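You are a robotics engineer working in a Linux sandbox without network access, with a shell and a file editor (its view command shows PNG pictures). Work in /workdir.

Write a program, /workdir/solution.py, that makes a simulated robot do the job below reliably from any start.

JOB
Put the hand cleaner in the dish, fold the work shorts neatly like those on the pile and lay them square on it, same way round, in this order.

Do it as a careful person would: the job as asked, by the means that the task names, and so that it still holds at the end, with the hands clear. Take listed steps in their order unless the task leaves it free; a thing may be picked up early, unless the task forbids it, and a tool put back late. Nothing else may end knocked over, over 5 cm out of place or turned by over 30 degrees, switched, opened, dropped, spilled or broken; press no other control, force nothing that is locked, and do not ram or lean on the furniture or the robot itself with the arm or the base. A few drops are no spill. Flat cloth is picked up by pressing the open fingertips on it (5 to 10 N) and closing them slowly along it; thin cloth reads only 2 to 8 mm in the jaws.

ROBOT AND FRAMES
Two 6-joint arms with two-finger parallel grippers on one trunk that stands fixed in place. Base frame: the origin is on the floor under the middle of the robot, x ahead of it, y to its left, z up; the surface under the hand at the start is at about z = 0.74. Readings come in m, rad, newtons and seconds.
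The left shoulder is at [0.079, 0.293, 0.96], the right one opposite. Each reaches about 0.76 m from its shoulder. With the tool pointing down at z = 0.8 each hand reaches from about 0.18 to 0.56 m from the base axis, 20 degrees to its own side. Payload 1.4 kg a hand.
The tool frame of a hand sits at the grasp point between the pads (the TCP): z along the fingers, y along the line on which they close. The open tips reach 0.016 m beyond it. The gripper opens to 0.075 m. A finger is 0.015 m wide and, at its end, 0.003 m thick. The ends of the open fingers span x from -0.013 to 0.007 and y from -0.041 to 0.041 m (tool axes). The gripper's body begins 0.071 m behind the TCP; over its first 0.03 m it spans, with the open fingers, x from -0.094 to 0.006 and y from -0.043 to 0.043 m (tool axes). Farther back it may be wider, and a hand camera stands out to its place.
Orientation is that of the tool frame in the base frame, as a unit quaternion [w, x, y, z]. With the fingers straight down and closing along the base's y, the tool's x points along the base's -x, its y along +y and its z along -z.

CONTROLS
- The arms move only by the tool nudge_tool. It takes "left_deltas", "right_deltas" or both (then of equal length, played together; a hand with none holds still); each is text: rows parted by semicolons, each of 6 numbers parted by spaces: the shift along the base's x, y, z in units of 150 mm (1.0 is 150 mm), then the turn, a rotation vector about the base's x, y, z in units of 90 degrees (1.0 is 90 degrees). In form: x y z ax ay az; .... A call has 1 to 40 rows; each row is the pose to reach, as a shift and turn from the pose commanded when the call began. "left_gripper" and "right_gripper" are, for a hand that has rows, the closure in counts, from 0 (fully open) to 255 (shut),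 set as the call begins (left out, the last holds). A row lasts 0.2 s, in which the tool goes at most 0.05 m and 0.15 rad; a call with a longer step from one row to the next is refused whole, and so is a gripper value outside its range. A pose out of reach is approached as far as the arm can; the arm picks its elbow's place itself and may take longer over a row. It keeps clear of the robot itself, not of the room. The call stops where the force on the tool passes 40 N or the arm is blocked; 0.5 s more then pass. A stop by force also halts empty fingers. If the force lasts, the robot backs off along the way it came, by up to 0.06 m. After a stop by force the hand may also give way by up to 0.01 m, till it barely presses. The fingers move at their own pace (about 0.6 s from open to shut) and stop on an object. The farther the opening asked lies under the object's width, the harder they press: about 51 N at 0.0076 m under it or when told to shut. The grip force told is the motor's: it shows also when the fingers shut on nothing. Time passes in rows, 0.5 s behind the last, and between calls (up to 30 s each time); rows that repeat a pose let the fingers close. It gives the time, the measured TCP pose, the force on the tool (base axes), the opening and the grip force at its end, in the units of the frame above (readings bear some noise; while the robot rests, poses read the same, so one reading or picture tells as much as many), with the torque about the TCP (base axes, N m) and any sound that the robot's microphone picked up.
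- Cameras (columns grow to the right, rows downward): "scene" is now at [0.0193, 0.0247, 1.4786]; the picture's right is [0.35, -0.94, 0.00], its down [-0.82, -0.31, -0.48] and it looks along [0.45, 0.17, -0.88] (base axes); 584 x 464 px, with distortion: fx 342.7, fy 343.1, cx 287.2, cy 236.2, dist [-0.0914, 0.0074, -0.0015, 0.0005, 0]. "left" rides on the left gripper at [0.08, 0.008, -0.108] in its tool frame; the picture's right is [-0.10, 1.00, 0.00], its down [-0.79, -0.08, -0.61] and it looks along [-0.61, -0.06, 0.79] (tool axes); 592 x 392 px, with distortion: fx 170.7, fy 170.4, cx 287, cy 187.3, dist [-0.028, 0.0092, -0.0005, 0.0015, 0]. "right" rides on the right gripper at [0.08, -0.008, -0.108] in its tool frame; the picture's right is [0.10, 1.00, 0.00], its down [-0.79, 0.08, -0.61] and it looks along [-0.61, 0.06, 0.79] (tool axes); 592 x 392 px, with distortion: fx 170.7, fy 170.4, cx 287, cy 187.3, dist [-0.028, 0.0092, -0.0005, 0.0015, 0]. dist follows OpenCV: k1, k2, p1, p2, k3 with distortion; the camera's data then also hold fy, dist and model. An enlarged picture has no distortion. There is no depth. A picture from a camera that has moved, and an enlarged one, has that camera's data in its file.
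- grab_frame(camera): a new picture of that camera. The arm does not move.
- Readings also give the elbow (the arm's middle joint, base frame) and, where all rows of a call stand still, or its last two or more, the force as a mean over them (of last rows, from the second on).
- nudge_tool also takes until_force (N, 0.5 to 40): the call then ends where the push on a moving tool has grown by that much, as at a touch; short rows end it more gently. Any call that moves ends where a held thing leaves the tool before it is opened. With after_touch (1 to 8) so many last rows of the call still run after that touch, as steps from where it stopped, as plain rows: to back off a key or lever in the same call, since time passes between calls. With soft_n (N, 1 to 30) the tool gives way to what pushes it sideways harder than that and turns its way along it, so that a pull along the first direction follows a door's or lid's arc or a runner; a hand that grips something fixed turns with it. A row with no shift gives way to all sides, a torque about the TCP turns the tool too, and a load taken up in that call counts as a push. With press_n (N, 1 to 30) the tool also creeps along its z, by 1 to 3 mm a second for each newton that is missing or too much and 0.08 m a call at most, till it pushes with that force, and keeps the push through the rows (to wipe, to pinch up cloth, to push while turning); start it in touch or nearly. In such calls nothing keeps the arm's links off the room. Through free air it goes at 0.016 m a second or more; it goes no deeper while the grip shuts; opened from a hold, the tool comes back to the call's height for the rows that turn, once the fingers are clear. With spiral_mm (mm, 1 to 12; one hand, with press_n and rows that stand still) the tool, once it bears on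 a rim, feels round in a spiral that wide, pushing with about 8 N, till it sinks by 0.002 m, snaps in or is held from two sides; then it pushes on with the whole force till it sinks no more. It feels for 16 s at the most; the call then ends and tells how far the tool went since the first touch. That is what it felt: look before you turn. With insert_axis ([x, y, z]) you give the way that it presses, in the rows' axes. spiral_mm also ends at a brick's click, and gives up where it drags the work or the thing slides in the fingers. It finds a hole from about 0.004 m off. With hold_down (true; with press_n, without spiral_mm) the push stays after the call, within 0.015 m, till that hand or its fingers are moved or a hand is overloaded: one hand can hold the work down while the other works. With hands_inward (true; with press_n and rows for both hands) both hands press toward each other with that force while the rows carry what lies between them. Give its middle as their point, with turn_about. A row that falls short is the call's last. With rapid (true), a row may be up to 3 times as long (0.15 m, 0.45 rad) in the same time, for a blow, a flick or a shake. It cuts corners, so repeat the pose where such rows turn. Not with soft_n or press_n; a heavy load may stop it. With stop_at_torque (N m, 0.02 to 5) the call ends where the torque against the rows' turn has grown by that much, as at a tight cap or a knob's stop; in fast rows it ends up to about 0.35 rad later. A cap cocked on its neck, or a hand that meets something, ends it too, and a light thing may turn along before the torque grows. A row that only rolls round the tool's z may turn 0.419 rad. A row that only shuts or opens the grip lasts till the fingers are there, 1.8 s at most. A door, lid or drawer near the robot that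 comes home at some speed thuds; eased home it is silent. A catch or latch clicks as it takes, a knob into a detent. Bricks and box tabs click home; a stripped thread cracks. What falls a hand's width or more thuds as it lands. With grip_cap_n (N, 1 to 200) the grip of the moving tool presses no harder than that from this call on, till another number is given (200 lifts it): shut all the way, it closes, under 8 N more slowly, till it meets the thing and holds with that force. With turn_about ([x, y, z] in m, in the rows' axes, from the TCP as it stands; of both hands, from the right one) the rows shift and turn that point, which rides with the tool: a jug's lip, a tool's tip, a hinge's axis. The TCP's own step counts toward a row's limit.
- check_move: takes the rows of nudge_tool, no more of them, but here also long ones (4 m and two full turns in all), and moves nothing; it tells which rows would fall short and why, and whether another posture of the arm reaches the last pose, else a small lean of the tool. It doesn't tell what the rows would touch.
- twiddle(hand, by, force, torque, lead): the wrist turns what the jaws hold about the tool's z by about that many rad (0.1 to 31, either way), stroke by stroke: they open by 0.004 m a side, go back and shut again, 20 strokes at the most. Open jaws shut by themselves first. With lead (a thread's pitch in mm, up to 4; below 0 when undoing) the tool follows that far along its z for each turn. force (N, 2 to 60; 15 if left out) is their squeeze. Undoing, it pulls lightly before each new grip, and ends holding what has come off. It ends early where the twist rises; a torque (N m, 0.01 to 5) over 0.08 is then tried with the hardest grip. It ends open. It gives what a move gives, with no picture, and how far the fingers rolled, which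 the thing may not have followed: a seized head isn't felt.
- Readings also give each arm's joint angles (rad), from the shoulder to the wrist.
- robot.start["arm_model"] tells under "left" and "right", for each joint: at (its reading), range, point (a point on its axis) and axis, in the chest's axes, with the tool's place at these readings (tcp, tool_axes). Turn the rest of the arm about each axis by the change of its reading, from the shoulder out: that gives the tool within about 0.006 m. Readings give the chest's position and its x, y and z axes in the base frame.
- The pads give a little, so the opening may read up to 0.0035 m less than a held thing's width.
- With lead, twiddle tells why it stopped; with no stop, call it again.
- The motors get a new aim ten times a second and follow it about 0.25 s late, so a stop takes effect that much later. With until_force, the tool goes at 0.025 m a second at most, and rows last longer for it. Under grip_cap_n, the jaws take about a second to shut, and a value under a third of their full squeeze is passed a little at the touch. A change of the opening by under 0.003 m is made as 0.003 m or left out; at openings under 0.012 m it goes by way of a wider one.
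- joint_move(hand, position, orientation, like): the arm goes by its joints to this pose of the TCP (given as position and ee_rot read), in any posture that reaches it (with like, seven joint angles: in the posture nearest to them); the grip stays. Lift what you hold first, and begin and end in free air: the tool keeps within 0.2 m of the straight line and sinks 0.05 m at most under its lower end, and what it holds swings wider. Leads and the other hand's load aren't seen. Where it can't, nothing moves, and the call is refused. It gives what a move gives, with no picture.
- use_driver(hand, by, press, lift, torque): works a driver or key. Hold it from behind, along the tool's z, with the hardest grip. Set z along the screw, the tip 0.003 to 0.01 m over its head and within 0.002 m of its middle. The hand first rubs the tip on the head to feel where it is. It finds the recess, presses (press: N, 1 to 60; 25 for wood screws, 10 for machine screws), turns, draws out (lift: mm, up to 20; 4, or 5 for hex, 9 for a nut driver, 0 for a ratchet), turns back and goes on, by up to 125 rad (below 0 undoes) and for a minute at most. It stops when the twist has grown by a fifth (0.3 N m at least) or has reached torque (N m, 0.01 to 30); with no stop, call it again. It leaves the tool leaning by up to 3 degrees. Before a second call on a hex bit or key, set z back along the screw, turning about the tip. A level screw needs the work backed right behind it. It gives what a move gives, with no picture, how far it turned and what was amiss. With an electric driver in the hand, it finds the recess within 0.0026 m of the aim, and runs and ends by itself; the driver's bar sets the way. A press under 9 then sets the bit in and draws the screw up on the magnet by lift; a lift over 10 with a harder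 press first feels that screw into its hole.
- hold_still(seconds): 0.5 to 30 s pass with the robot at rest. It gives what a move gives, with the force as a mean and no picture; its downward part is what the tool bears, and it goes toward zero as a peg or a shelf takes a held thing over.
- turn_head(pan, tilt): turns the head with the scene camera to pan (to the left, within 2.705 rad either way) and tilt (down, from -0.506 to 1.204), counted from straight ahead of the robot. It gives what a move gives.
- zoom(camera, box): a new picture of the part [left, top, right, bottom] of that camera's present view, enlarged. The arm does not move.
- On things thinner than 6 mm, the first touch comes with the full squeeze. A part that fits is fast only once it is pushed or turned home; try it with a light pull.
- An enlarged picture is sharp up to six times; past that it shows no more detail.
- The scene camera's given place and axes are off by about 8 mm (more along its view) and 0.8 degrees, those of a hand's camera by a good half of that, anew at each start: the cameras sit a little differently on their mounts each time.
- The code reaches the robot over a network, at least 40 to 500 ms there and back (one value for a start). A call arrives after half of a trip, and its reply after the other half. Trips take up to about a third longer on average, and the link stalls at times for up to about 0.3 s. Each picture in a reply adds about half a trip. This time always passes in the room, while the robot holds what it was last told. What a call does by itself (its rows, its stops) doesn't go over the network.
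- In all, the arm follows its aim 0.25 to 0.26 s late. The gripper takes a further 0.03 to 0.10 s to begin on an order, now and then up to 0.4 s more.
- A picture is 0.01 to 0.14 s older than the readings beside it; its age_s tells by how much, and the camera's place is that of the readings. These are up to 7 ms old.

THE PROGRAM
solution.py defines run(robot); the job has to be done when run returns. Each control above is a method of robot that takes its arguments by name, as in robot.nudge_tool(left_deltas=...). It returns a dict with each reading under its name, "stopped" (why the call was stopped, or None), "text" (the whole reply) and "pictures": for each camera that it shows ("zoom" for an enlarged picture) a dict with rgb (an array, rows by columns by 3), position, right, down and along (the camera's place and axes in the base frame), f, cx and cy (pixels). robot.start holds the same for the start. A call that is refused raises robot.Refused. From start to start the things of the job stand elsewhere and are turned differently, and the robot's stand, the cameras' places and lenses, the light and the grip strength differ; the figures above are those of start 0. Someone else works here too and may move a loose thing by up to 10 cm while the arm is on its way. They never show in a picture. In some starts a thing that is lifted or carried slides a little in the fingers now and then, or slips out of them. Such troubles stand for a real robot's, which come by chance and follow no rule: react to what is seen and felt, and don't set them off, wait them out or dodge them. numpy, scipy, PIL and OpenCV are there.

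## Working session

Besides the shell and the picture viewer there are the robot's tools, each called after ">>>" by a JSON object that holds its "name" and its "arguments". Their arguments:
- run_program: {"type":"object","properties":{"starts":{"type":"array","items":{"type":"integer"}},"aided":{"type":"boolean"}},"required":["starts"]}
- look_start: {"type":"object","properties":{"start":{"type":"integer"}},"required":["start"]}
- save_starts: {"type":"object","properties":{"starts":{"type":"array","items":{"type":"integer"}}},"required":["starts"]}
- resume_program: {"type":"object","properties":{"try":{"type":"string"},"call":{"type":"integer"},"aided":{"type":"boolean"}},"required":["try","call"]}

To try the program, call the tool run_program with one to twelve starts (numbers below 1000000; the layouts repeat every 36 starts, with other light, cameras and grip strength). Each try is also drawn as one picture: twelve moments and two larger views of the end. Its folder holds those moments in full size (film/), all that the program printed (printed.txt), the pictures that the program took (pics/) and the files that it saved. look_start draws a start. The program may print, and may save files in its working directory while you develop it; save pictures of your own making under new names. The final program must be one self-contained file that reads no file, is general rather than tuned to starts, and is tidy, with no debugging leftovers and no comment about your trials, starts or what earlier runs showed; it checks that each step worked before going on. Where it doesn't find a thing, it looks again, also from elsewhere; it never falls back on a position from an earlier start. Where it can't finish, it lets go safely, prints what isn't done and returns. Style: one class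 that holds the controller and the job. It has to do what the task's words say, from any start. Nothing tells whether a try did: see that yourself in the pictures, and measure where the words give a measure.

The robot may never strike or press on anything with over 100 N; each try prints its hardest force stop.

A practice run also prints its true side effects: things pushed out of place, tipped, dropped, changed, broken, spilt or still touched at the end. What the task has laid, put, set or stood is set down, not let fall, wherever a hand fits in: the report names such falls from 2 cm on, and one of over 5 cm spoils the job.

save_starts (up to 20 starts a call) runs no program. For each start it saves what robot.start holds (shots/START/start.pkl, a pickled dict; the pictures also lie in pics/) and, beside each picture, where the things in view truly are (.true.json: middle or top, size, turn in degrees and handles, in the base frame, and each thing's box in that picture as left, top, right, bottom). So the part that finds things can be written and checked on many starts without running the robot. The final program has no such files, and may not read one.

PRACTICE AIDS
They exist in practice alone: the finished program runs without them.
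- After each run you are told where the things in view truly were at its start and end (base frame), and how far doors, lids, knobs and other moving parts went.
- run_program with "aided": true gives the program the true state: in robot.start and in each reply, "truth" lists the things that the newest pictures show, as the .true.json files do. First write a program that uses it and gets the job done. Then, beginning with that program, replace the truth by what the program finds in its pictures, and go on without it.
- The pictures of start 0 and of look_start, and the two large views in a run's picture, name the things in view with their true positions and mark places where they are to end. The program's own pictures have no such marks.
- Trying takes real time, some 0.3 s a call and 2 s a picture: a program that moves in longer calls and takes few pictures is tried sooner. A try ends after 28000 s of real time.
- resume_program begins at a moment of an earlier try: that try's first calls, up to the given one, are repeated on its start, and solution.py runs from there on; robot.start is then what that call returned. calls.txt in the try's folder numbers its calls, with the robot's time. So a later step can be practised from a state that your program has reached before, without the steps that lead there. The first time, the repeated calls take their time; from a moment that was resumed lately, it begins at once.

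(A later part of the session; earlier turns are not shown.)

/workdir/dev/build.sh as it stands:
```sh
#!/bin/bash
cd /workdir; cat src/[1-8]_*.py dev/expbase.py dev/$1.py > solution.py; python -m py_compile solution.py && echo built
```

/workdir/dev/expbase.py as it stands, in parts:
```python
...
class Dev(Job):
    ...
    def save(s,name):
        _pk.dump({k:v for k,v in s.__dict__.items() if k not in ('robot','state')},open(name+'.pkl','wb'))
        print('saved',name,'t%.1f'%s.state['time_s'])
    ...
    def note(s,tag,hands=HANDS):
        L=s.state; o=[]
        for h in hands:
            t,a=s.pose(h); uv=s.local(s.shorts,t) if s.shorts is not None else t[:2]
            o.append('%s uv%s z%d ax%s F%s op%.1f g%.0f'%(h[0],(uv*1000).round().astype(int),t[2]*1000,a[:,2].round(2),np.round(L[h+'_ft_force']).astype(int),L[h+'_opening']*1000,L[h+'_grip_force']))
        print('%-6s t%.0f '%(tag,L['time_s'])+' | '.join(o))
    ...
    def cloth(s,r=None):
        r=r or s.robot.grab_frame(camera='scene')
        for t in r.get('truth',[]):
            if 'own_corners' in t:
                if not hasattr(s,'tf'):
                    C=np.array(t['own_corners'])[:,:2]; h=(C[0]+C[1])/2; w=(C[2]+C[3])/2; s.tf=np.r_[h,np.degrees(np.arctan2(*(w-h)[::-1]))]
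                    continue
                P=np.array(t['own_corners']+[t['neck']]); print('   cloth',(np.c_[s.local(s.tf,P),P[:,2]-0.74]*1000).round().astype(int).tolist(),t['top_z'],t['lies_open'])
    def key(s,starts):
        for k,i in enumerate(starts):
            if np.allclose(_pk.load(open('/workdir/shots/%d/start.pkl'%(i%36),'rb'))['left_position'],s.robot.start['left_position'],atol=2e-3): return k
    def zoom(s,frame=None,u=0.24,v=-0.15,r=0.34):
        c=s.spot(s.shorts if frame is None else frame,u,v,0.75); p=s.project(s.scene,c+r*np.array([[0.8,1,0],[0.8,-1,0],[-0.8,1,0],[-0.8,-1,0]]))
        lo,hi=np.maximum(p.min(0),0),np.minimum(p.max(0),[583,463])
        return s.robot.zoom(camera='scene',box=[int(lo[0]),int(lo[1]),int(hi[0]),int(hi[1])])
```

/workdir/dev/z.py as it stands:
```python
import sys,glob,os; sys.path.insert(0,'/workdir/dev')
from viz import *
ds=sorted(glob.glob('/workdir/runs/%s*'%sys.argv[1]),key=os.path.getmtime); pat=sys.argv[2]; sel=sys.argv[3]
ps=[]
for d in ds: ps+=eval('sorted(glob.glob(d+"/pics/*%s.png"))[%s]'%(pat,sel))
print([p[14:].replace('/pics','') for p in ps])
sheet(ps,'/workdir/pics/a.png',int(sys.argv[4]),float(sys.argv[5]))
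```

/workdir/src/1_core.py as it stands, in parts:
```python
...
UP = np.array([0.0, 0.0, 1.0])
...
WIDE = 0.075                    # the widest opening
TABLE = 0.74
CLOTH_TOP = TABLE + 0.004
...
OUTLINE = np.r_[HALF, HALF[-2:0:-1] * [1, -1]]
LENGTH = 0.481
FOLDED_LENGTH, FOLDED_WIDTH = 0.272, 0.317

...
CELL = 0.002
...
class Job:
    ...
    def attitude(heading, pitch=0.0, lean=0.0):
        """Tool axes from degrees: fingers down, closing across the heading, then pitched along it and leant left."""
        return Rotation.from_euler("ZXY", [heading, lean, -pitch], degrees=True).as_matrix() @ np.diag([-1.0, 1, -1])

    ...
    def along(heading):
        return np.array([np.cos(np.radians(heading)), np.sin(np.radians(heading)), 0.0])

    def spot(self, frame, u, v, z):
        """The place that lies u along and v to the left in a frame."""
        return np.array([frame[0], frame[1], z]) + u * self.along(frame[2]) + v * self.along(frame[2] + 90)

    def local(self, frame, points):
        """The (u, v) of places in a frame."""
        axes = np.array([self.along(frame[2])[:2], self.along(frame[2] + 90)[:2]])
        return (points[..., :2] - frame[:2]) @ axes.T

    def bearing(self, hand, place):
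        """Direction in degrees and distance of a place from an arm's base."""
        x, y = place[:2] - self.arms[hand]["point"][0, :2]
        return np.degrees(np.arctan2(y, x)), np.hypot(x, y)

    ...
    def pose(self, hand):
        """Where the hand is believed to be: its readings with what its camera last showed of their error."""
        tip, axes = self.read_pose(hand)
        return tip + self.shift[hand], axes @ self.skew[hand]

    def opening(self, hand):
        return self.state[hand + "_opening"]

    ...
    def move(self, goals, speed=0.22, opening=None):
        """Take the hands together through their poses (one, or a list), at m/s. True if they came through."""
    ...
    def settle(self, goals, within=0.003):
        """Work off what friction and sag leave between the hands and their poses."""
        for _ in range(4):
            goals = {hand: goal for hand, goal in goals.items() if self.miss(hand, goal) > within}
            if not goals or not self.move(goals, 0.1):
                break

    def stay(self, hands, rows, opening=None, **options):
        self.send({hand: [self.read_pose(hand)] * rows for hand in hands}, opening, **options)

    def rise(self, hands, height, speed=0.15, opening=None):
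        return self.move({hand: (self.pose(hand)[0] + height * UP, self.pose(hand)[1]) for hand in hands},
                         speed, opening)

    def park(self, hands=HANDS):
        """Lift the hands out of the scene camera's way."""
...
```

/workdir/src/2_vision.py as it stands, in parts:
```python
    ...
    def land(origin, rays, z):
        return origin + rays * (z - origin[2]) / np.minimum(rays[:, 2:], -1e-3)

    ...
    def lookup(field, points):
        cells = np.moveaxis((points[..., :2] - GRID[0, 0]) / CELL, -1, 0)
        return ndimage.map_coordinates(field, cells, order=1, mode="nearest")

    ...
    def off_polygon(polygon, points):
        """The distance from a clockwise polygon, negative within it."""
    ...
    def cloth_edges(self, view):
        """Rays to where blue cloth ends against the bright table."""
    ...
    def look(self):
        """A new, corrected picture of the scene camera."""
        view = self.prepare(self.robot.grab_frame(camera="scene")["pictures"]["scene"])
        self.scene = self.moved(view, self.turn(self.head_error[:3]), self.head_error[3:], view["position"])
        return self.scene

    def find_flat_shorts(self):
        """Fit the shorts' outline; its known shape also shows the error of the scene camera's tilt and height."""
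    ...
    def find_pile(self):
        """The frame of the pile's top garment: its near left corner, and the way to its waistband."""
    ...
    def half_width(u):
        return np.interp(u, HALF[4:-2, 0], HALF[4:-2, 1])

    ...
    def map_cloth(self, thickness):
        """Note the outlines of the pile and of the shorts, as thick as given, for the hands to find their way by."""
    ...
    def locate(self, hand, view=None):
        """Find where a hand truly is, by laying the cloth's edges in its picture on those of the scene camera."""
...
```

>>> {"name": "run_program", "arguments": {"starts": [7,31,17,4,34,25], "aided": true}}

```text
start 7: the program ran to its end; ended at 31 s after 21 calls; force stops 0; side effects: none; picture: runs/023_start7/film.png
truly, at the start (base frame, m): hand cleaner middle [0.321, -0.297, 0.798], turned -94.0 degrees; dish top [0.625, -0.252, 0.744], turned -127.0 degrees; blue work shorts middle [0.418, 0.19, 0.743], its own corners (two of the hem, then the upper outer ends) [[0.164, 0.494, 0.746], [0.197, -0.139, 0.746], [0.67, 0.004, 0.747], [0.649, 0.397, 0.751]], the middle of its top edge [0.66, 0.202, 0.742], 100% lying open; folded blue shorts middle [0.322, -0.341, 0.764], turned -93.0 degrees; folded blue shorts middle [0.302, -0.339, 0.748], turned -95.0 degrees; dish middle [0.625, -0.252, 0.75], turned -127.0 degrees
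truly, at the end (base frame, m): hand cleaner middle [0.321, -0.297, 0.798], turned -94.0 degrees; dish top [0.625, -0.252, 0.744], turned -127.0 degrees; blue work shorts middle [0.417, 0.063, 0.745], its own corners (two of the hem, then the upper outer ends) [[0.215, -0.1, 0.775], [0.193, -0.147, 0.742], [0.661, 0.011, 0.745], [0.663, 0.065, 0.754]], the middle of its top edge [0.641, 0.209, 0.742], 54% lying open
variant 0.04 0.075 30 0.1 True
   locate left True [-3.  -0.9 -1.7] [  1 -10   1] 0.99 232 shift [  1 -10   1]
shut   t16 l uv[ 41 289] z744 ax[-0.    0.01 -1.  ] F[ 0 -1 11] op3.4 g58
0.0034
saved pinched t17.1
laid   t24 l uv[  46 -280] z769 ax[-0.06  0.21 -0.98] F[-4 10  1] op3.1 g58
   cloth [[24, -236, 28], [-3, -325, 2], [472, -189, 5], [477, -136, 14], [461, 9, 2]] 0.789 0.54
   sides [[-32.0, 6.0, 16.0, 18.0, 18.0], [-314.0, -282.0, -232.0, -206.0, -192.0]]
   cloth [[21, -279, 35], [-3, -325, 2], [472, -189, 5], [477, -136, 14], [461, 9, 2]] 0.775 0.54

start 31: the program ran to its end; ended at 29 s after 19 calls; force stops 0; side effects: none; picture: runs/023_start31/film.png
truly, at the start (base frame, m): hand cleaner middle [0.326, -0.234, 0.798], turned -95.0 degrees; dish top [0.62, -0.064, 0.744], turned -123.0 degrees; blue work shorts middle [0.421, 0.344, 0.743], its own corners (two of the hem, then the upper outer ends) [[0.154, 0.637, 0.746], [0.214, 0.006, 0.746], [0.68, 0.169, 0.747], [0.643, 0.56, 0.751]], the middle of its top edge [0.662, 0.367, 0.742], 100% lying open; folded blue shorts middle [0.326, -0.278, 0.764], turned -94.0 degrees; folded blue shorts middle [0.306, -0.274, 0.748], turned -96.0 degrees; dish middle [0.62, -0.064, 0.75], turned -123.0 degrees
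truly, at the end (base frame, m): hand cleaner middle [0.326, -0.234, 0.798], turned -95.0 degrees; dish top [0.62, -0.064, 0.744], turned -123.0 degrees; blue work shorts middle [0.429, 0.217, 0.745], its own corners (two of the hem, then the upper outer ends) [[0.243, 0.018, 0.77], [0.211, 0.001, 0.742], [0.672, 0.175, 0.745], [0.677, 0.233, 0.753]], the middle of its top edge [0.646, 0.372, 0.742], 54% lying open
variant 0.04 0.075 30 0.1 True
   locate left True [-3.  -0.5 -2.4] [14 -9  0] 0.93 231 shift [14 -9  0]
shut   t15 l uv[ 39 288] z745 ax[-0. -0. -1.] F[ 1 -3 12] op3.4 g60
0.0034
saved pinched t16.1
laid   t23 l uv[  49 -286] z768 ax[-0.12  0.49 -0.86] F[-2  5  2] op3.4 g60
   cloth [[26, -243, 29], [-2, -322, 2], [473, -190, 5], [483, -132, 13], [465, 9, 2]] 0.789 0.54
   sides [[-40.0, -0.0, 14.0, 18.0, 22.0], [-312.0, -282.0, -234.0, -208.0, -194.0]]
   cloth [[32, -308, 30], [-2, -322, 2], [473, -190, 5], [483, -132, 13], [465, 9, 2]] 0.77 0.54

start 17: the program ran to its end; ended at 32 s after 20 calls; force stops 0; side effects: none; picture: runs/023_start17/film.png
truly, at the start (base frame, m): hand cleaner middle [0.374, -0.354, 0.798], turned -91.0 degrees; dish top [0.623, -0.23, 0.744], turned -93.0 degrees; blue work shorts middle [0.468, 0.14, 0.743], its own corners (two of the hem, then the upper outer ends) [[0.214, 0.444, 0.746], [0.247, -0.189, 0.746], [0.72, -0.046, 0.747], [0.699, 0.347, 0.751]], the middle of its top edge [0.71, 0.152, 0.742], 100% lying open; folded blue shorts middle [0.378, -0.398, 0.764], turned -90.0 degrees; folded blue shorts middle [0.358, -0.4, 0.748], turned -92.0 degrees
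truly, at the end (base frame, m): hand cleaner middle [0.374, -0.354, 0.798], turned -91.0 degrees; dish top [0.623, -0.23, 0.744], turned -93.0 degrees; blue work shorts middle [0.457, -0.015, 0.745], its own corners (two of the hem, then the upper outer ends) [[0.275, -0.224, 0.766], [0.235, -0.222, 0.743], [0.699, -0.052, 0.745], [0.706, 0.003, 0.752]], the middle of its top edge [0.67, 0.145, 0.742], 53% lying open; folded blue shorts middle [0.378, -0.398, 0.764], turned -90.0 degrees
variant 0.04 0.075 30 0.1 True
   locate left True [ 0.5 -1.5  2. ] [10  9 -1] 1.00 212 shift [10  9 -1]
shut   t16 l uv[ 40 286] z740 ax[-0.01 -0.01 -1.  ] F[ 1 -1 12] op2.7 g59
0.0027
saved pinched t17.2
laid   t24 l uv[  47 -307] z772 ax[ 0.22  0.02 -0.97] F[2 0 1] op2.2 g59
   cloth [[21, -291, 33], [-13, -349, 2], [459, -202, 5], [469, -147, 12], [440, -4, 2]] 0.793 0.53
   sides [[-64.0, -22.0, -2.0, 6.0, 8.0], [-350.0, -298.0, -240.0, -210.0, -202.0]]
   cloth [[28, -353, 26], [-12, -349, 3], [459, -202, 5], [469, -147, 12], [440, -4, 2]] 0.766 0.53

start 4: the program ran to its end; ended at 35 s after 20 calls; force stops 0; side effects: none; picture: runs/023_start4/film.png
truly, at the start (base frame, m): hand cleaner middle [0.424, -0.208, 0.798], turned -90.0 degrees; dish top [0.695, -0.129, 0.744], turned -79.0 degrees; blue work shorts middle [0.515, 0.355, 0.743], its own corners (two of the hem, then the upper outer ends) [[0.259, 0.657, 0.746], [0.297, 0.024, 0.746], [0.768, 0.171, 0.747], [0.744, 0.563, 0.751]], the middle of its top edge [0.757, 0.369, 0.742], 100% lying open; folded blue shorts middle [0.428, -0.252, 0.764], turned -89.0 degrees; folded blue shorts middle [0.409, -0.255, 0.748], turned -92.0 degrees; dish middle [0.695, -0.129, 0.75],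 turned -79.0 degrees
truly, at the end (base frame, m): hand cleaner middle [0.424, -0.208, 0.798], turned -90.0 degrees; dish top [0.695, -0.129, 0.744], turned -79.0 degrees; blue work shorts middle [0.509, 0.215, 0.745], its own corners (two of the hem, then the upper outer ends) [[0.321, 0.01, 0.764], [0.286, 0.008, 0.742], [0.752, 0.172, 0.745], [0.759, 0.226, 0.753]], the middle of its top edge [0.727, 0.37, 0.742], 53% lying open; folded blue shorts middle [0.428, -0.252, 0.764], turned -89.0 degrees
variant 0.04 0.075 30 0.1 True
   locate left True [-0.  -1.5 -1.1] [-7 11  1] 0.99 282 shift [-7 11  1]
shut   t18 l uv[ 40 286] z744 ax[-0.01 -0.   -1.  ] F[ 1  0 11] op3.7 g53
0.0037
saved pinched t18.7
laid   t26 l uv[  47 -284] z768 ax[-0.02  0.5  -0.86] F[-6  8  1] op3.7 g52
   cloth [[18, -267, 28], [-11, -332, 2], [463, -194, 5], [474, -142, 13], [450, 5, 2]] 0.784 0.53
   sides [[-54.0, -10.0, 4.0, 12.0, 12.0], [-330.0, -290.0, -238.0, -210.0, -198.0]]
   cloth [[25, -332, 24], [-10, -332, 2], [464, -194, 5], [474, -141, 13], [450, 5, 2]] 0.765 0.53

start 34: the program ran to its end; ended at 33 s after 19 calls; force stops 0; side effects: none; picture: runs/023_start34/film.png
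truly, at the start (base frame, m): hand cleaner middle [0.321, -0.247, 0.798], turned -91.0 degrees; dish top [0.647, -0.164, 0.744], turned -91.0 degrees; blue work shorts middle [0.443, 0.31, 0.743], its own corners (two of the hem, then the upper outer ends) [[0.159, 0.586, 0.747], [0.258, -0.041, 0.746], [0.713, 0.151, 0.747], [0.651, 0.539, 0.751]], the middle of its top edge [0.682, 0.347, 0.742], 100% lying open; folded blue shorts middle [0.324, -0.291, 0.764], turned -90.0 degrees; folded blue shorts middle [0.305, -0.293, 0.748], turned -93.0 degrees
truly, at the end (base frame, m): hand cleaner middle [0.321, -0.247, 0.798], turned -91.0 degrees; dish top [0.647, -0.164, 0.744], turned -91.0 degrees; blue work shorts middle [0.454, 0.16, 0.745], its own corners (two of the hem, then the upper outer ends) [[0.283, -0.063, 0.767], [0.249, -0.06, 0.742], [0.698, 0.147, 0.745], [0.702, 0.183, 0.755]], the middle of its top edge [0.656, 0.342, 0.743], 53% lying open
variant 0.04 0.075 30 0.1 True
   locate left True [ 2.  -1.8  1.2] [11  3  0] 0.99 236 shift [11  3  0]
shut   t17 l uv[ 38 287] z743 ax[-0.01 -0.01 -1.  ] F[ 1 -2 11] op3.6 g56
0.0034
saved pinched t18.0
laid   t25 l uv[  48 -284] z768 ax[-0.03  0.45 -0.89] F[0 2 0] op3.6 g56
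   cloth [[22, -275, 12], [-10, -334, 2], [465, -198, 5], [474, -164, 15], [453, 1, 4]] 0.78 0.52
   sides [[-54.0, -22.0, -4.0, -0.0, 2.0], [-344.0, -294.0, -240.0, -210.0, -200.0]]
   cloth [[23, -343, 27], [-10, -335, 2], [465, -198, 5], [474, -163, 15], [453, 1, 3]] 0.767 0.53

start 25: the program ran to its end; ended at 40 s after 21 calls; force stops 0; side effects: none; picture: runs/023_start25/film.png
truly, at the start (base frame, m): hand cleaner middle [0.41, -0.282, 0.798], turned -88.0 degrees; dish top [0.719, -0.133, 0.744], turned -68.0 degrees; blue work shorts middle [0.518, 0.19, 0.743], its own corners (two of the hem, then the upper outer ends) [[0.264, 0.494, 0.746], [0.297, -0.139, 0.746], [0.77, 0.004, 0.747], [0.749, 0.396, 0.751]], the middle of its top edge [0.76, 0.202, 0.742], 100% lying open; folded blue shorts middle [0.416, -0.326, 0.764], turned -86.0 degrees; folded blue shorts middle [0.397, -0.327, 0.748], turned -89.0 degrees
truly, at the end (base frame, m): hand cleaner middle [0.41, -0.282, 0.798], turned -88.0 degrees; dish top [0.719, -0.133, 0.744], turned -68.0 degrees; blue work shorts middle [0.506, 0.038, 0.745], its own corners (two of the hem, then the upper outer ends) [[0.309, -0.144, 0.76], [0.293, -0.165, 0.741], [0.753, 0.001, 0.745], [0.747, 0.049, 0.757]], the middle of its top edge [0.722, 0.198, 0.742], 52% lying open; folded blue shorts middle [0.416, -0.326, 0.764], turned -86.0 degrees
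variant 0.04 0.075 30 0.1 True
   locate left True [ 2.1 -0.9 -0.1] [-14   5   0] 1.00 289 shift [-14   5   0]
shut   t21 l uv[ 47 289] z742 ax[ 0.01  0.   -1.  ] F[-2 -1 12] op2.9 g6
again  t22 l uv[ 47 289] z742 ax[ 0.01  0.   -1.  ] F[-2 -2 11] op1.5 g51
0.0015
saved pinched t23.3
laid   t31 l uv[  47 -310] z762 ax[ 0.22  0.13 -0.97] F[-3  6  1] op1.5 g50
   cloth [[11, -318, 21], [-4, -343, 1], [464, -198, 5], [460, -150, 17], [442, 0, 2]] 0.774 0.52
   sides [[-66.0, -18.0, 2.0, 8.0, 10.0], [-332.0, -300.0, -242.0, -210.0, -202.0]]
   cloth [[13, -322, 20], [-4, -343, 1], [464, -198, 5], [460, -150, 17], [442, 0, 2]] 0.773 0.52
```

```bash
cd /workdir; python dev/z.py 023 zoom -2: 4 0.55
```

```text
['023_start7/019_zoom.png', '023_start7/025_zoom.png', '023_start31/017_zoom.png', '023_start31/023_zoom.png', '023_start17/018_zoom.png', '023_start17/024_zoom.png', '023_start4/018_zoom.png', '023_start4/024_zoom.png', '023_start34/017_zoom.png', '023_start34/023_zoom.png', '023_start25/019_zoom.png', '023_start25/025_zoom.png']
```

View /workdir/pics/a.png

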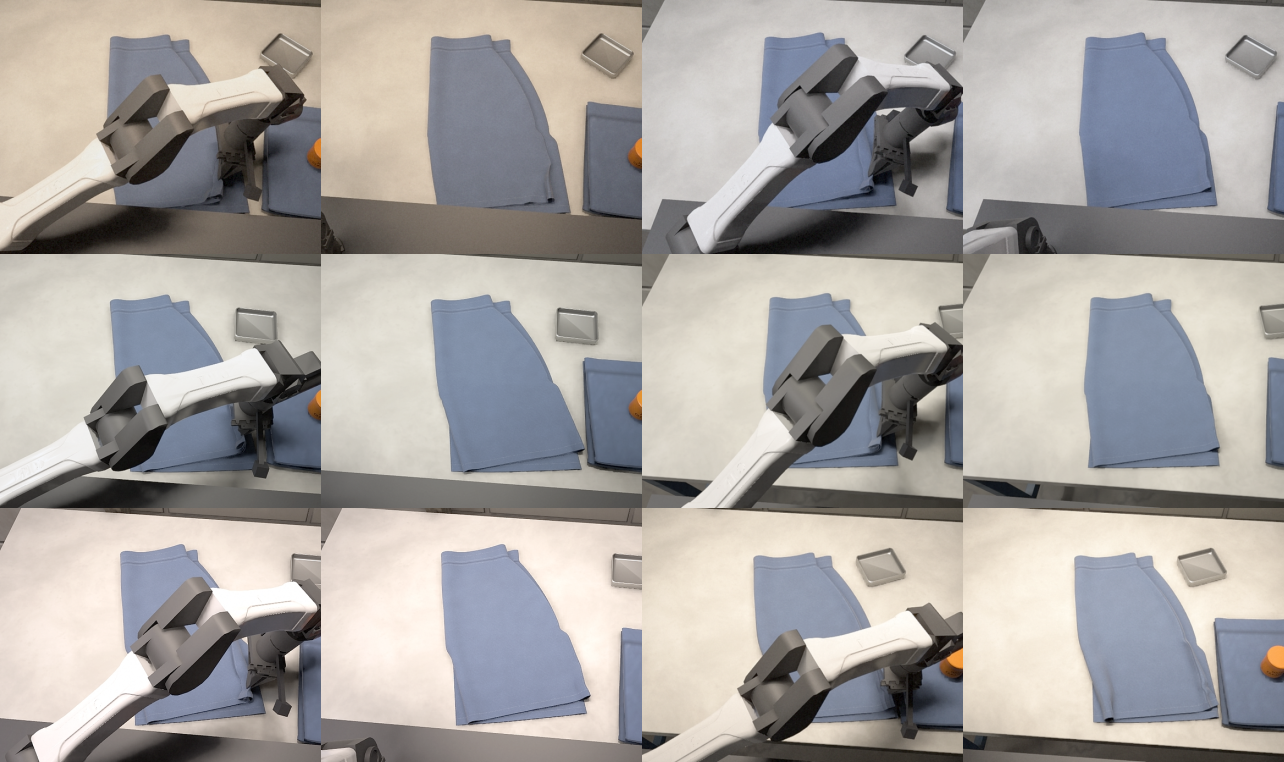

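```bash
cd /workdir; cat > src/3_cloth.py <<'EOF'

    # ------------------------------------------------------------------- cloth

    def survey(self):
        """Find the flat shorts and the pile, turning the head further where they don't show whole."""
        self.park()
        for pan, tilt in ((0.08, 1.1), (0.28, 1.1), (-0.12, 1.1), (0.1, 0.9)):
            self.state = self.robot.turn_head(pan=pan, tilt=tilt)
            self.head_error = np.zeros(6)
            self.look()
            if self.find_flat_shorts() and self.find_pile():
                self.map_cloth(0)
                return True
        return False

    def find_halved_shorts(self):
        """Fit the lower half anew. Gives the line (slope, v at the hem) of the crease, which should be v = 0."""
        self.look()
        self.map_cloth(0.012)
        if self.shorts_mask.sum() < 0.08 / CELL ** 2:
            return None
        points = self.land(self.scene["position"], self.cloth_edges(self.scene), CLOTH_TOP)
        points = points[self.lookup(self.landmarks[0][0], points) < 0.008]
        points = points[self.local(self.shorts, points)[:, 1] < -0.14]
        frame = self.shorts
        for noise in (0.02, 0.002):
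            frame = optimize.least_squares(
                lambda x: np.arcsinh(self.off_polygon(OUTLINE, self.local(x, points)) / noise), frame,
                x_scale=[0.01, 0.01, 1], loss="cauchy").x
        self.shorts = frame
        u = np.arange(0.23, 0.44, 0.02)
        left = self.sides(frame, self.shorts_mask, u)[0]
        return np.polyfit(u, left + FOLD_ROLL, 1) if np.isfinite(left).all() else None

    def sides(self, frame, mask, u):
        """The v of a mask's left and right rim at each u of a frame, and nan where it has none."""
        v = np.arange(0.4, -0.45, -CELL)
        inside = self.lookup(mask.astype(float), np.array([self.spot(frame, each, v[:, None], 0) for each in u])) > 0.5
        rims = np.array([v[inside.argmax(1)], v[::-1][inside[:, ::-1].argmax(1)]])
        return np.where(inside.any(1), rims, np.nan)

    def hover(self, goals, opening):
        """Bring the open hands to just above these poses, correcting their way by their cameras."""
        def above(height):
            return {hand: (tip + height * UP, axes) for hand, (tip, axes) in goals.items()}

        self.move(above(0.06), opening=WIDE)
        found = [self.locate(hand) for hand in goals]
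        self.move(above(0.016), 0.12, opening)
        self.settle(above(0.014))
        return all(found)

    def pinch(self, goals, force):
        """Press the open fingertips on the cloth, close them along it and lift a little. Gives the openings."""
        press = dict(press_n=force, insert_axis=[0, 0, -1])
        self.move({hand: (tip - 0.0012 * force * UP, axes) for hand, (tip, axes) in goals.items()}, 0.04)
        self.stay(goals, 3, **press)
        self.stay(goals, 2, 0.0, grip_cap_n=200, **press)
        self.note("shut", goals)
        if min(self.state[hand + "_grip_force"] for hand in goals) < 25:
            self.stay(goals, 2, 0.0, grip_cap_n=45)
            self.note("again", goals)
        self.rise(goals, 0.03, 0.1)
        return [self.opening(hand) for hand in goals]

    def let_go(self, hands, aside=np.zeros(3)):
        """Open the fingers a little and draw them up out of the cloth."""
        self.stay(hands, 2, 0.03)
        self.move({hand: (self.pose(hand)[0] + 0.07 * UP + aside, self.pose(hand)[1]) for hand in hands}, 0.15)

    def flip_half(self):
        """Peel the left half over by its hem corner, low and in a bow towards the waist, so that this rolls along."""
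        yaw, u = self.shorts[2], 0.04
        width = self.half_width(u)
        grip = self.spot(self.shorts, u, width - 0.026, CLOTH_TOP), self.attitude(yaw)
        self.move({"left": [(np.array([0.38, 0.36, 1.0]), self.attitude(0, 25)), (grip[0] + [0.03, 0, 0.08], grip[1])]})
        for _ in range(4):
            self.hover({"left": grip}, 0.038)
            if self.pinch({"left": grip}, 8)[0] > HOLDS:
                break
        else:
            return False

        def carry(u, v, z, lean):
            place = self.spot(self.shorts, u, v, z)
            return place, self.attitude(yaw, np.interp(place[0], [0.22, 0.28], [-22, 0]), lean)

        bow = [carry(u + 0.1 * np.sin(angle), (width - 0.026) * np.cos(angle), TABLE + 0.017 + 0.075 * np.sin(angle),
                     min(30, 38 * angle)) for angle in np.radians([30, 45, 60, 90, 120, 140])]
        self.move({"left": bow}, 0.15)
        # Pinched in both plies, the hem unrolls beyond the fingers when let go; in one ply it trails them.
        end = width - (0.04 if self.opening("left") > 0.0021 else 0.012)
        self.move({"left": carry(u + 0.005, -end, TABLE + 0.028, 30)}, 0.1)
        self.note("laid", ["left"])
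        held = self.opening("left") > HOLDS
        self.let_go(["left"], np.array([0.02, -0.02, 0]))
        self.park()
        return held

    def reaching(self, hand, place):
        """A pose at a place, with the hand pointing away from its base and pitched as the distance asks."""
        heading, distance = self.bearing(hand, place)
        return place, self.attitude(heading, np.interp(distance, [0.46, 0.57, 0.66], [0, 24, 45]))

    def even_halves(self, crease, u=0.28, back=1.0, lift=0.012):
        """Take the upper half by its side seam and draw it to where it lies on the lower one."""
        offset = np.polyval(crease, u)
        v = 2 * offset - self.half_width(u) + 0.035
        grip = self.reaching("left", self.spot(self.shorts, u + 2 * crease[0] * -v, v, CLOTH_TOP + 0.008))
        goal = grip[0] - back * 2 * crease[0] * -v * self.along(self.shorts[2]) - 2 * offset * self.along(self.shorts[2] + 90)
        self.hover({"left": grip}, 0.036)
        if self.pinch({"left": grip}, 8)[0] > HOLDS:
            self.note("lift", ["left"])
            self.move({"left": (goal + lift * UP, grip[1])}, 0.08)
            self.settle({"left": (goal + lift * UP, grip[1])}, 0.005)
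            self.note("pulled", ["left"])
        self.let_go(["left"])
        self.park()
EOF
sed -i 's/^FOLDED_LENGTH, FOLDED_WIDTH = 0.272, 0.317/&\nFOLD_ROLL = 0.012               # the width that the round of the lengthwise fold takes up\nHOLDS = 0.001                   # the least opening of fingers that hold cloth/' src/1_core.py
cat > dev/e2.py <<'EOF'
def run(robot):
    s=Dev(robot); s.cloth(robot.start)
    u,back,lift=[(0.28,1,0.012),(0.28,1,0.012),(0.24,1,0.012),(0.24,1,0.04),(0.32,1,0.012),(0.28,1,0.04)][s.key([7,31,17,4,34,25])]
    print('variant',u,back,lift, s.survey()); s.flip_half()
    for k in range(2):
        c=s.find_halved_shorts(); print('crease',(np.polyval(c,[0,0.2,0.48])*1000).round(),s.shorts.round(3)); s.cloth(s.zoom())
        s.save('f%d'%k)
        if k==0: s.even_halves(c,u,back,lift)
EOF
dev/build.sh e2
```

```text
built
```

>>> {"name": "run_program", "arguments": {"starts": [7,31,17,4,34,25], "aided": true}}

```text
start 7: the program ran to its end; ended at 55 s after 34 calls; force stops 0; side effects: none; picture: runs/024_start7/film.png
truly, at the start (base frame, m): hand cleaner middle [0.321, -0.297, 0.798], turned -94.0 degrees; dish top [0.625, -0.252, 0.744], turned -127.0 degrees; blue work shorts middle [0.418, 0.19, 0.743], its own corners (two of the hem, then the upper outer ends) [[0.164, 0.494, 0.746], [0.197, -0.139, 0.746], [0.67, 0.004, 0.747], [0.649, 0.397, 0.751]], the middle of its top edge [0.66, 0.202, 0.742], 100% lying open; folded blue shorts middle [0.322, -0.341, 0.764], turned -93.0 degrees; folded blue shorts middle [0.302, -0.339, 0.748], turned -95.0 degrees; dish middle [0.625, -0.252, 0.75], turned -127.0 degrees
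truly, at the end (base frame, m): hand cleaner middle [0.321, -0.297, 0.798], turned -94.0 degrees; dish top [0.625, -0.252, 0.744], turned -127.0 degrees; blue work shorts middle [0.414, 0.061, 0.746], its own corners (two of the hem, then the upper outer ends) [[0.23, -0.119, 0.761], [0.187, -0.144, 0.742], [0.656, 0.006, 0.745], [0.639, 0.035, 0.755]], the middle of its top edge [0.637, 0.203, 0.742], 54% lying open
variant 0.28 1 0.012 True
   locate left True [-2.9 -0.9 -1.8] [  2 -10   1] 1.00 231 shift [  2 -10   1]
shut   t16 l uv[ 39 288] z744 ax[-0.  0. -1.] F[-1 -1 11] op3.4 g49
laid   t23 l uv[  47 -265] z770 ax[-0.08  0.24 -0.97] F[-2  6  1] op3.1 g48
crease [12. 23. 38.] [0.172 0.173 5.305]
   cloth [[22, -278, 33], [-5, -322, 2], [471, -188, 5], [476, -110, 14], [460, 10, 2]] 0.773 0.56
saved f0 t30.2
   locate left True [ 4.9 -0.3  1.7] [1 8 0] 0.97 299 shift [ 3 -2  1]
shut   t45 l uv[ 302 -183] z746 ax[ 0.17 -0.11 -0.98] F[-4  3 11] op1.9 g32
lift   t46 l uv[ 302 -183] z748 ax[ 0.17 -0.11 -0.98] F[ 1 -1  3] op1.9 g31
pulled t48 l uv[ 279 -238] z762 ax[ 0.16 -0.1  -0.98] F[-8 10  1] op2.2 g32
crease [14. 14. 15.] [0.172 0.172 4.603]
   cloth [[35, -299, 21], [-9, -321, 2], [467, -194, 5], [451, -164, 15], [457, 4, 2]] 0.767 0.54
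saved f1 t54.1

start 31: the program ran to its end; ended at 49 s after 35 calls; force stops 0; side effects: none; picture: runs/024_start31/film.png
truly, at the start (base frame, m): hand cleaner middle [0.326, -0.234, 0.798], turned -95.0 degrees; dish top [0.62, -0.064, 0.744], turned -123.0 degrees; blue work shorts middle [0.421, 0.344, 0.743], its own corners (two of the hem, then the upper outer ends) [[0.154, 0.637, 0.746], [0.214, 0.006, 0.746], [0.68, 0.169, 0.747], [0.643, 0.56, 0.751]], the middle of its top edge [0.662, 0.367, 0.742], 100% lying open; folded blue shorts middle [0.326, -0.278, 0.764], turned -94.0 degrees; folded blue shorts middle [0.306, -0.274, 0.748], turned -96.0 degrees; dish middle [0.62, -0.064, 0.75], turned -123.0 degrees
truly, at the end (base frame, m): hand cleaner middle [0.326, -0.234, 0.798], turned -95.0 degrees; dish top [0.62, -0.064, 0.744], turned -123.0 degrees; blue work shorts middle [0.429, 0.217, 0.745], its own corners (two of the hem, then the upper outer ends) [[0.244, 0.023, 0.761], [0.213, 0.004, 0.742], [0.671, 0.17, 0.745], [0.661, 0.206, 0.756]], the middle of its top edge [0.648, 0.368, 0.742], 53% lying open
variant 0.28 1 0.012 True
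   locate left True [-2.9 -0.4 -2.4] [14 -9  1] 0.93 229 shift [14 -9  1]
shut   t15 l uv[ 39 286] z745 ax[-0.01 -0.   -1.  ] F[ 2  0 12] op3.7 g60
laid   t23 l uv[  48 -274] z767 ax[-0.13  0.49 -0.86] F[-5  8  2] op3.4 g60
crease [ 8. 15. 26.] [0.182 0.324 7.828]
   cloth [[29, -295, 28], [1, -319, 3], [475, -191, 5], [484, -128, 13], [470, 8, 2]] 0.768 0.55
saved f0 t28.7
   locate left True [ 3.5 -0.4  1.2] [-5 10  2] 0.99 235 shift [8 0 2]
shut   t39 l uv[ 296 -201] z743 ax[ 0.01 -0.   -1.  ] F[-1  1  9] op2.2 g37
lift   t40 l uv[ 294 -200] z746 ax[ 0.  0. -1.] F[-2  1  3] op2.2 g37
pulled t43 l uv[ 279 -236] z761 ax[ 0.  0. -1.] F[ 0  0 -2] op2.2 g37
crease [13. 12. 11.] [0.183 0.324 7.564]
   cloth [[33, -303, 21], [0, -319, 2], [471, -195, 5], [465, -158, 16], [466, 5, 2]] 0.764 0.53
saved f1 t48.7

start 17: the program ran to its end; ended at 55 s after 35 calls; force stops 0; side effects: none; picture: runs/024_start17/film.png
truly, at the start (base frame, m): hand cleaner middle [0.374, -0.354, 0.798], turned -91.0 degrees; dish top [0.623, -0.23, 0.744], turned -93.0 degrees; blue work shorts middle [0.468, 0.14, 0.743], its own corners (two of the hem, then the upper outer ends) [[0.214, 0.444, 0.746], [0.247, -0.189, 0.746], [0.72, -0.046, 0.747], [0.699, 0.347, 0.751]], the middle of its top edge [0.71, 0.152, 0.742], 100% lying open; folded blue shorts middle [0.378, -0.398, 0.764], turned -90.0 degrees; folded blue shorts middle [0.358, -0.4, 0.748], turned -92.0 degrees
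truly, at the end (base frame, m): hand cleaner middle [0.374, -0.354, 0.798], turned -91.0 degrees; dish top [0.623, -0.23, 0.744], turned -93.0 degrees; blue work shorts middle [0.455, -0.008, 0.745], its own corners (two of the hem, then the upper outer ends) [[0.262, -0.192, 0.764], [0.227, -0.198, 0.742], [0.689, -0.072, 0.745], [0.682, -0.044, 0.756]], the middle of its top edge [0.686, 0.127, 0.743], 52% lying open; folded blue shorts middle [0.378, -0.398, 0.764], turned -90.0 degrees
variant 0.24 1 0.012 True
   locate left True [ 0.5 -1.3  1.9] [11  9  0] 1.00 222 shift [11  9  0]
shut   t16 l uv[ 41 286] z740 ax[ 0. -0. -1.] F[ 1  0 11] op2.7 g59
laid   t24 l uv[  48 -270] z770 ax[ 0.17  0.13 -0.98] F[-2  7  1] op2.4 g59
crease [-2. 11. 29.] [0.233 0.126 5.278]
   cloth [[25, -305, 34], [-5, -327, 2], [470, -193, 5], [478, -137, 14], [459, 5, 2]] 0.774 0.54
saved f0 t31.6
   locate left True [ 1.9 -1.   1. ] [  7 -14   0] 0.90 249 shift [18 -5 -1]
shut   t44 l uv[ 277 -227] z744 ax[ 0.4  -0.32 -0.86] F[-6  5  9] op1.8 g59
lift   t45 l uv[ 277 -225] z746 ax[ 0.4  -0.32 -0.86] F[ 2 -1  2] op1.8 g59
pulled t48 l uv[ 237 -246] z762 ax[ 0.36 -0.29 -0.89] F[ 1  0 -2] op1.8 g59
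crease [18. 13.  5.] [0.232 0.128 3.083]
   cloth [[16, -321, 24], [-19, -325, 2], [448, -221, 5], [443, -193, 16], [455, -22, 3]] 0.764 0.52
saved f1 t54.7

start 4: the program ran to its end; ended at 62 s after 38 calls; force stops 0; side effects: none; picture: runs/024_start4/film.png
truly, at the start (base frame, m): hand cleaner middle [0.424, -0.208, 0.798], turned -90.0 degrees; dish top [0.695, -0.129, 0.744], turned -79.0 degrees; blue work shorts middle [0.515, 0.355, 0.743], its own corners (two of the hem, then the upper outer ends) [[0.259, 0.657, 0.746], [0.297, 0.024, 0.746], [0.768, 0.171, 0.747], [0.744, 0.563, 0.751]], the middle of its top edge [0.757, 0.369, 0.742], 100% lying open; folded blue shorts middle [0.428, -0.252, 0.764], turned -89.0 degrees; folded blue shorts middle [0.409, -0.255, 0.748], turned -92.0 degrees; dish middle [0.695, -0.129, 0.75], turned -79.0 degrees
truly, at the end (base frame, m): hand cleaner middle [0.424, -0.208, 0.798], turned -90.0 degrees; dish top [0.695, -0.129, 0.744], turned -79.0 degrees; blue work shorts middle [0.514, 0.213, 0.746], its own corners (two of the hem, then the upper outer ends) [[0.333, 0.014, 0.756], [0.295, 0.014, 0.742], [0.758, 0.172, 0.744], [0.737, 0.173, 0.757]], the middle of its top edge [0.739, 0.363, 0.753], 51% lying open; folded blue shorts middle [0.428, -0.252, 0.764], turned -89.0 degrees
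variant 0.24 1 0.04 True
   locate left True [-0.  -1.4 -1.1] [-8 10  0] 1.00 280 shift [-8 10  0]
shut   t18 l uv[ 40 286] z743 ax[-0.02  0.   -1.  ] F[-4 -4 10] op3.6 g52
laid   t26 l uv[  48 -271] z769 ax[-0.03  0.5  -0.86] F[-5  7  2] op3.6 g52
crease [-2.  7. 21.] [0.256 0.342 5.41 ]
   cloth [[25, -312, 33], [-6, -324, 2], [471, -194, 5], [480, -145, 14], [462, 6, 2]] 0.773 0.53
saved f0 t33.1
   locate left True [ 0.5  0.9 -0.2] [ 5 -4  5] 0.98 274 shift [-3  6  5]
shut   t49 l uv[ 271 -232] z748 ax[ 0.19 -0.06 -0.98] F[-4  2  8] op1.8 g53
lift   t50 l uv[ 270 -231] z751 ax[ 0.19 -0.06 -0.98] F[-4  2  0] op1.8 g53
pulled t54 l uv[ 239 -247] z793 ax[ 0.16 -0.05 -0.99] F[-1  1  0] op1.8 g54
crease [11.  6. -1.] [0.256 0.339 5.928]
   cloth [[37, -329, 16], [-1, -327, 2], [470, -195, 4], [449, -193, 17], [462, -3, 13]] 0.783 0.51
saved f1 t60.8

start 34: the program ran to its end; ended at 56 s after 34 calls; force stops 0; side effects: none; picture: runs/024_start34/film.png
truly, at the start (base frame, m): hand cleaner middle [0.321, -0.247, 0.798], turned -91.0 degrees; dish top [0.647, -0.164, 0.744], turned -91.0 degrees; blue work shorts middle [0.443, 0.31, 0.743], its own corners (two of the hem, then the upper outer ends) [[0.159, 0.586, 0.747], [0.258, -0.041, 0.746], [0.713, 0.151, 0.747], [0.651, 0.539, 0.751]], the middle of its top edge [0.682, 0.347, 0.742], 100% lying open; folded blue shorts middle [0.324, -0.291, 0.764], turned -90.0 degrees; folded blue shorts middle [0.305, -0.293, 0.748], turned -93.0 degrees
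truly, at the end (base frame, m): hand cleaner middle [0.321, -0.247, 0.798], turned -91.0 degrees; dish top [0.647, -0.164, 0.744], turned -91.0 degrees; blue work shorts middle [0.455, 0.163, 0.745], its own corners (two of the hem, then the upper outer ends) [[0.29, -0.056, 0.763], [0.254, -0.056, 0.742], [0.698, 0.144, 0.744], [0.684, 0.157, 0.757]], the middle of its top edge [0.661, 0.338, 0.747], 51% lying open
variant 0.32 1 0.012 True
   locate left True [ 2.  -1.9  1.1] [11  3  0] 0.97 242 shift [11  3  0]
shut   t17 l uv[ 39 287] z743 ax[-0.01 -0.01 -1.  ] F[ 2 -1 10] op3.7 g56
laid   t25 l uv[  48 -272] z768 ax[-0.05  0.46 -0.89] F[-5  8  1] op3.6 g56
crease [ 1.  8. 17.] [ 0.201  0.251 11.13 ]
   cloth [[23, -328, 31], [-8, -329, 2], [467, -195, 5], [475, -155, 14], [456, 3, 2]] 0.771 0.53
saved f0 t31.9
   locate left True [-0.2 -1.8 -0.2] [  0 -20   5] 0.93 260 shift [ 10 -16   5]
shut   t44 l uv[ 342 -204] z746 ax[ 0.31 -0.11 -0.94] F[-6  2  9] op2.0 g35
lift   t45 l uv[ 341 -204] z749 ax[ 0.31 -0.11 -0.95] F[2 0 0] op2.0 g34
pulled t48 l uv[ 320 -224] z767 ax[ 0.27 -0.1  -0.96] F[-6  3 -1] op2.0 g34
crease [-0.  3.  8.] [ 0.204  0.251 11.129]
   cloth [[31, -337, 23], [-5, -332, 2], [464, -201, 4], [453, -186, 17], [457, -4, 7]] 0.764 0.51
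saved f1 t54.9

start 25: the program ran to its end; ended at 57 s after 35 calls; force stops 0; side effects: none; picture: runs/024_start25/film.png
truly, at the start (base frame, m): hand cleaner middle [0.41, -0.282, 0.798], turned -88.0 degrees; dish top [0.719, -0.133, 0.744], turned -68.0 degrees; blue work shorts middle [0.518, 0.19, 0.743], its own corners (two of the hem, then the upper outer ends) [[0.264, 0.494, 0.746], [0.297, -0.139, 0.746], [0.77, 0.004, 0.747], [0.749, 0.396, 0.751]], the middle of its top edge [0.76, 0.202, 0.742], 100% lying open; folded blue shorts middle [0.416, -0.326, 0.764], turned -86.0 degrees; folded blue shorts middle [0.397, -0.327, 0.748], turned -89.0 degrees
truly, at the end (base frame, m): hand cleaner middle [0.41, -0.282, 0.798], turned -88.0 degrees; dish top [0.719, -0.133, 0.744], turned -68.0 degrees; blue work shorts middle [0.508, 0.045, 0.745], its own corners (two of the hem, then the upper outer ends) [[0.308, -0.131, 0.761], [0.29, -0.165, 0.742], [0.755, 0.002, 0.745], [0.749, 0.054, 0.757]], the middle of its top edge [0.727, 0.2, 0.742], 53% lying open; folded blue shorts middle [0.416, -0.326, 0.764], turned -86.0 degrees
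variant 0.28 1 0.04 True
   locate left True [ 1.9 -0.9 -0.1] [-14   6   0] 1.00 286 shift [-14   6   0]
shut   t17 l uv[ 46 289] z742 ax[ 0.01  0.   -1.  ] F[-3 -2 11] op1.8 g50
laid   t26 l uv[  47 -296] z768 ax[ 0.2   0.16 -0.97] F[0 3 0] op1.6 g51
crease [14. 20. 28.] [0.244 0.152 6.527]
   cloth [[13, -309, 21], [-7, -343, 2], [466, -198, 5], [462, -145, 17], [447, 2, 2]] 0.773 0.53
saved f0 t32.9
   locate left False [-1.5  1.9  3.6] [19 -4  0] 0.55 216 shift [-14   6   0]
shut   t48 l uv[ 297 -199] z752 ax[ 0.41 -0.26 -0.87] F[-9  6  2] op0.0 g39
crease [12. 19. 29.] [0.244 0.152 6.587]
   cloth [[13, -309, 21], [-7, -343, 2], [466, -198, 5], [462, -145, 17], [447, 2, 2]] 0.773 0.53
saved f1 t55.9
```

```bash
cd /workdir; python dev/z.py 024 zoom -2: 4 0.55
```

```text
['024_start25/023_zoom.png', '024_start25/043_zoom.png', '024_start31/022_zoom.png', '024_start31/042_zoom.png', '024_start4/023_zoom.png', '024_start4/047_zoom.png', '024_start17/023_zoom.png', '024_start17/043_zoom.png', '024_start34/022_zoom.png', '024_start34/042_zoom.png', '024_start7/023_zoom.png', '024_start7/041_zoom.png']
```

View /workdir/pics/a.png

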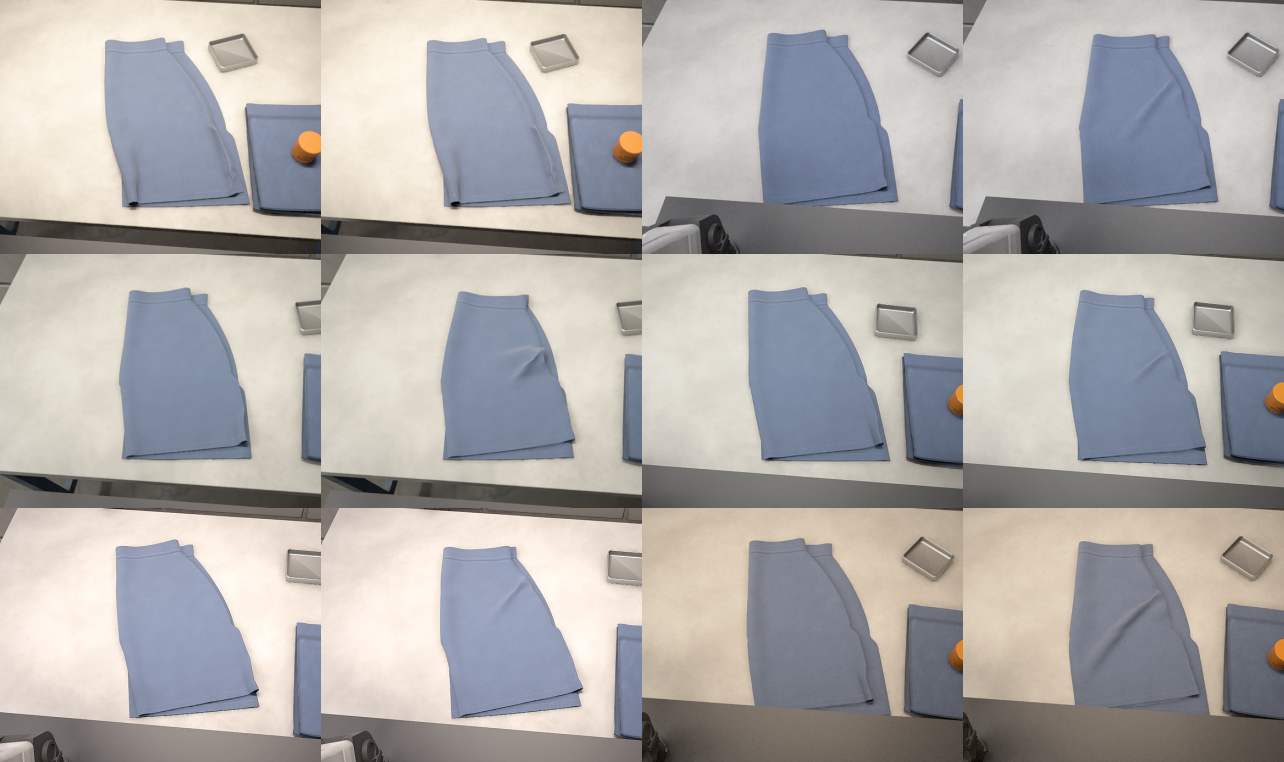

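```bash
cd /workdir; python - <<'EOF'
p='src/3_cloth.py'; s=open(p).read()
s=s.replace("def flip_half(self):","def flip_half(self, u=0.05, back=0.02, high=0.028):").replace("yaw, u = self.shorts[2], 0.04","yaw = self.shorts[2]")
s=s.replace('''        self.move({"left": carry(u + 0.005, -end, TABLE + 0.028, 30)}, 0.1)''','''        self.move({"left": [carry(u + 0.015, -end, TABLE + max(high, 0.04), 30), carry(u - back, -end, TABLE + high, 30)]}, 0.1)
        if high > 0.03:
            self.move({"left": carry(u - back, -end, TABLE + 0.028, 30)}, 0.1)''')
s=s.replace("np.interp(place[0], [0.22, 0.28], [-22, 0])","np.interp(place[0], [0.2, 0.28], [-28, 0])")
open(p,'w').write(s)
EOF
cat > dev/e2.py <<'EOF'
def run(robot):
    s=Dev(robot); s.cloth(robot.start)
    V=[(0.055,0.02,0.028),(0.055,0.02,0.08),(0.05,0.025,0.08),(0.05,0.025,0.028),(0.05,0.04,0.028),(0.05,0.04,0.08)][s.key([7,31,17,4,34,25])]
    print('variant',V, s.survey()); s.flip_half(*V)
    c=s.find_halved_shorts(); print('crease',(np.polyval(c,[0,0.2,0.48])*1000).round(),s.shorts.round(3)); s.cloth(s.zoom())
    s.save('f0')
EOF
dev/build.sh e2
```

```text
built
```

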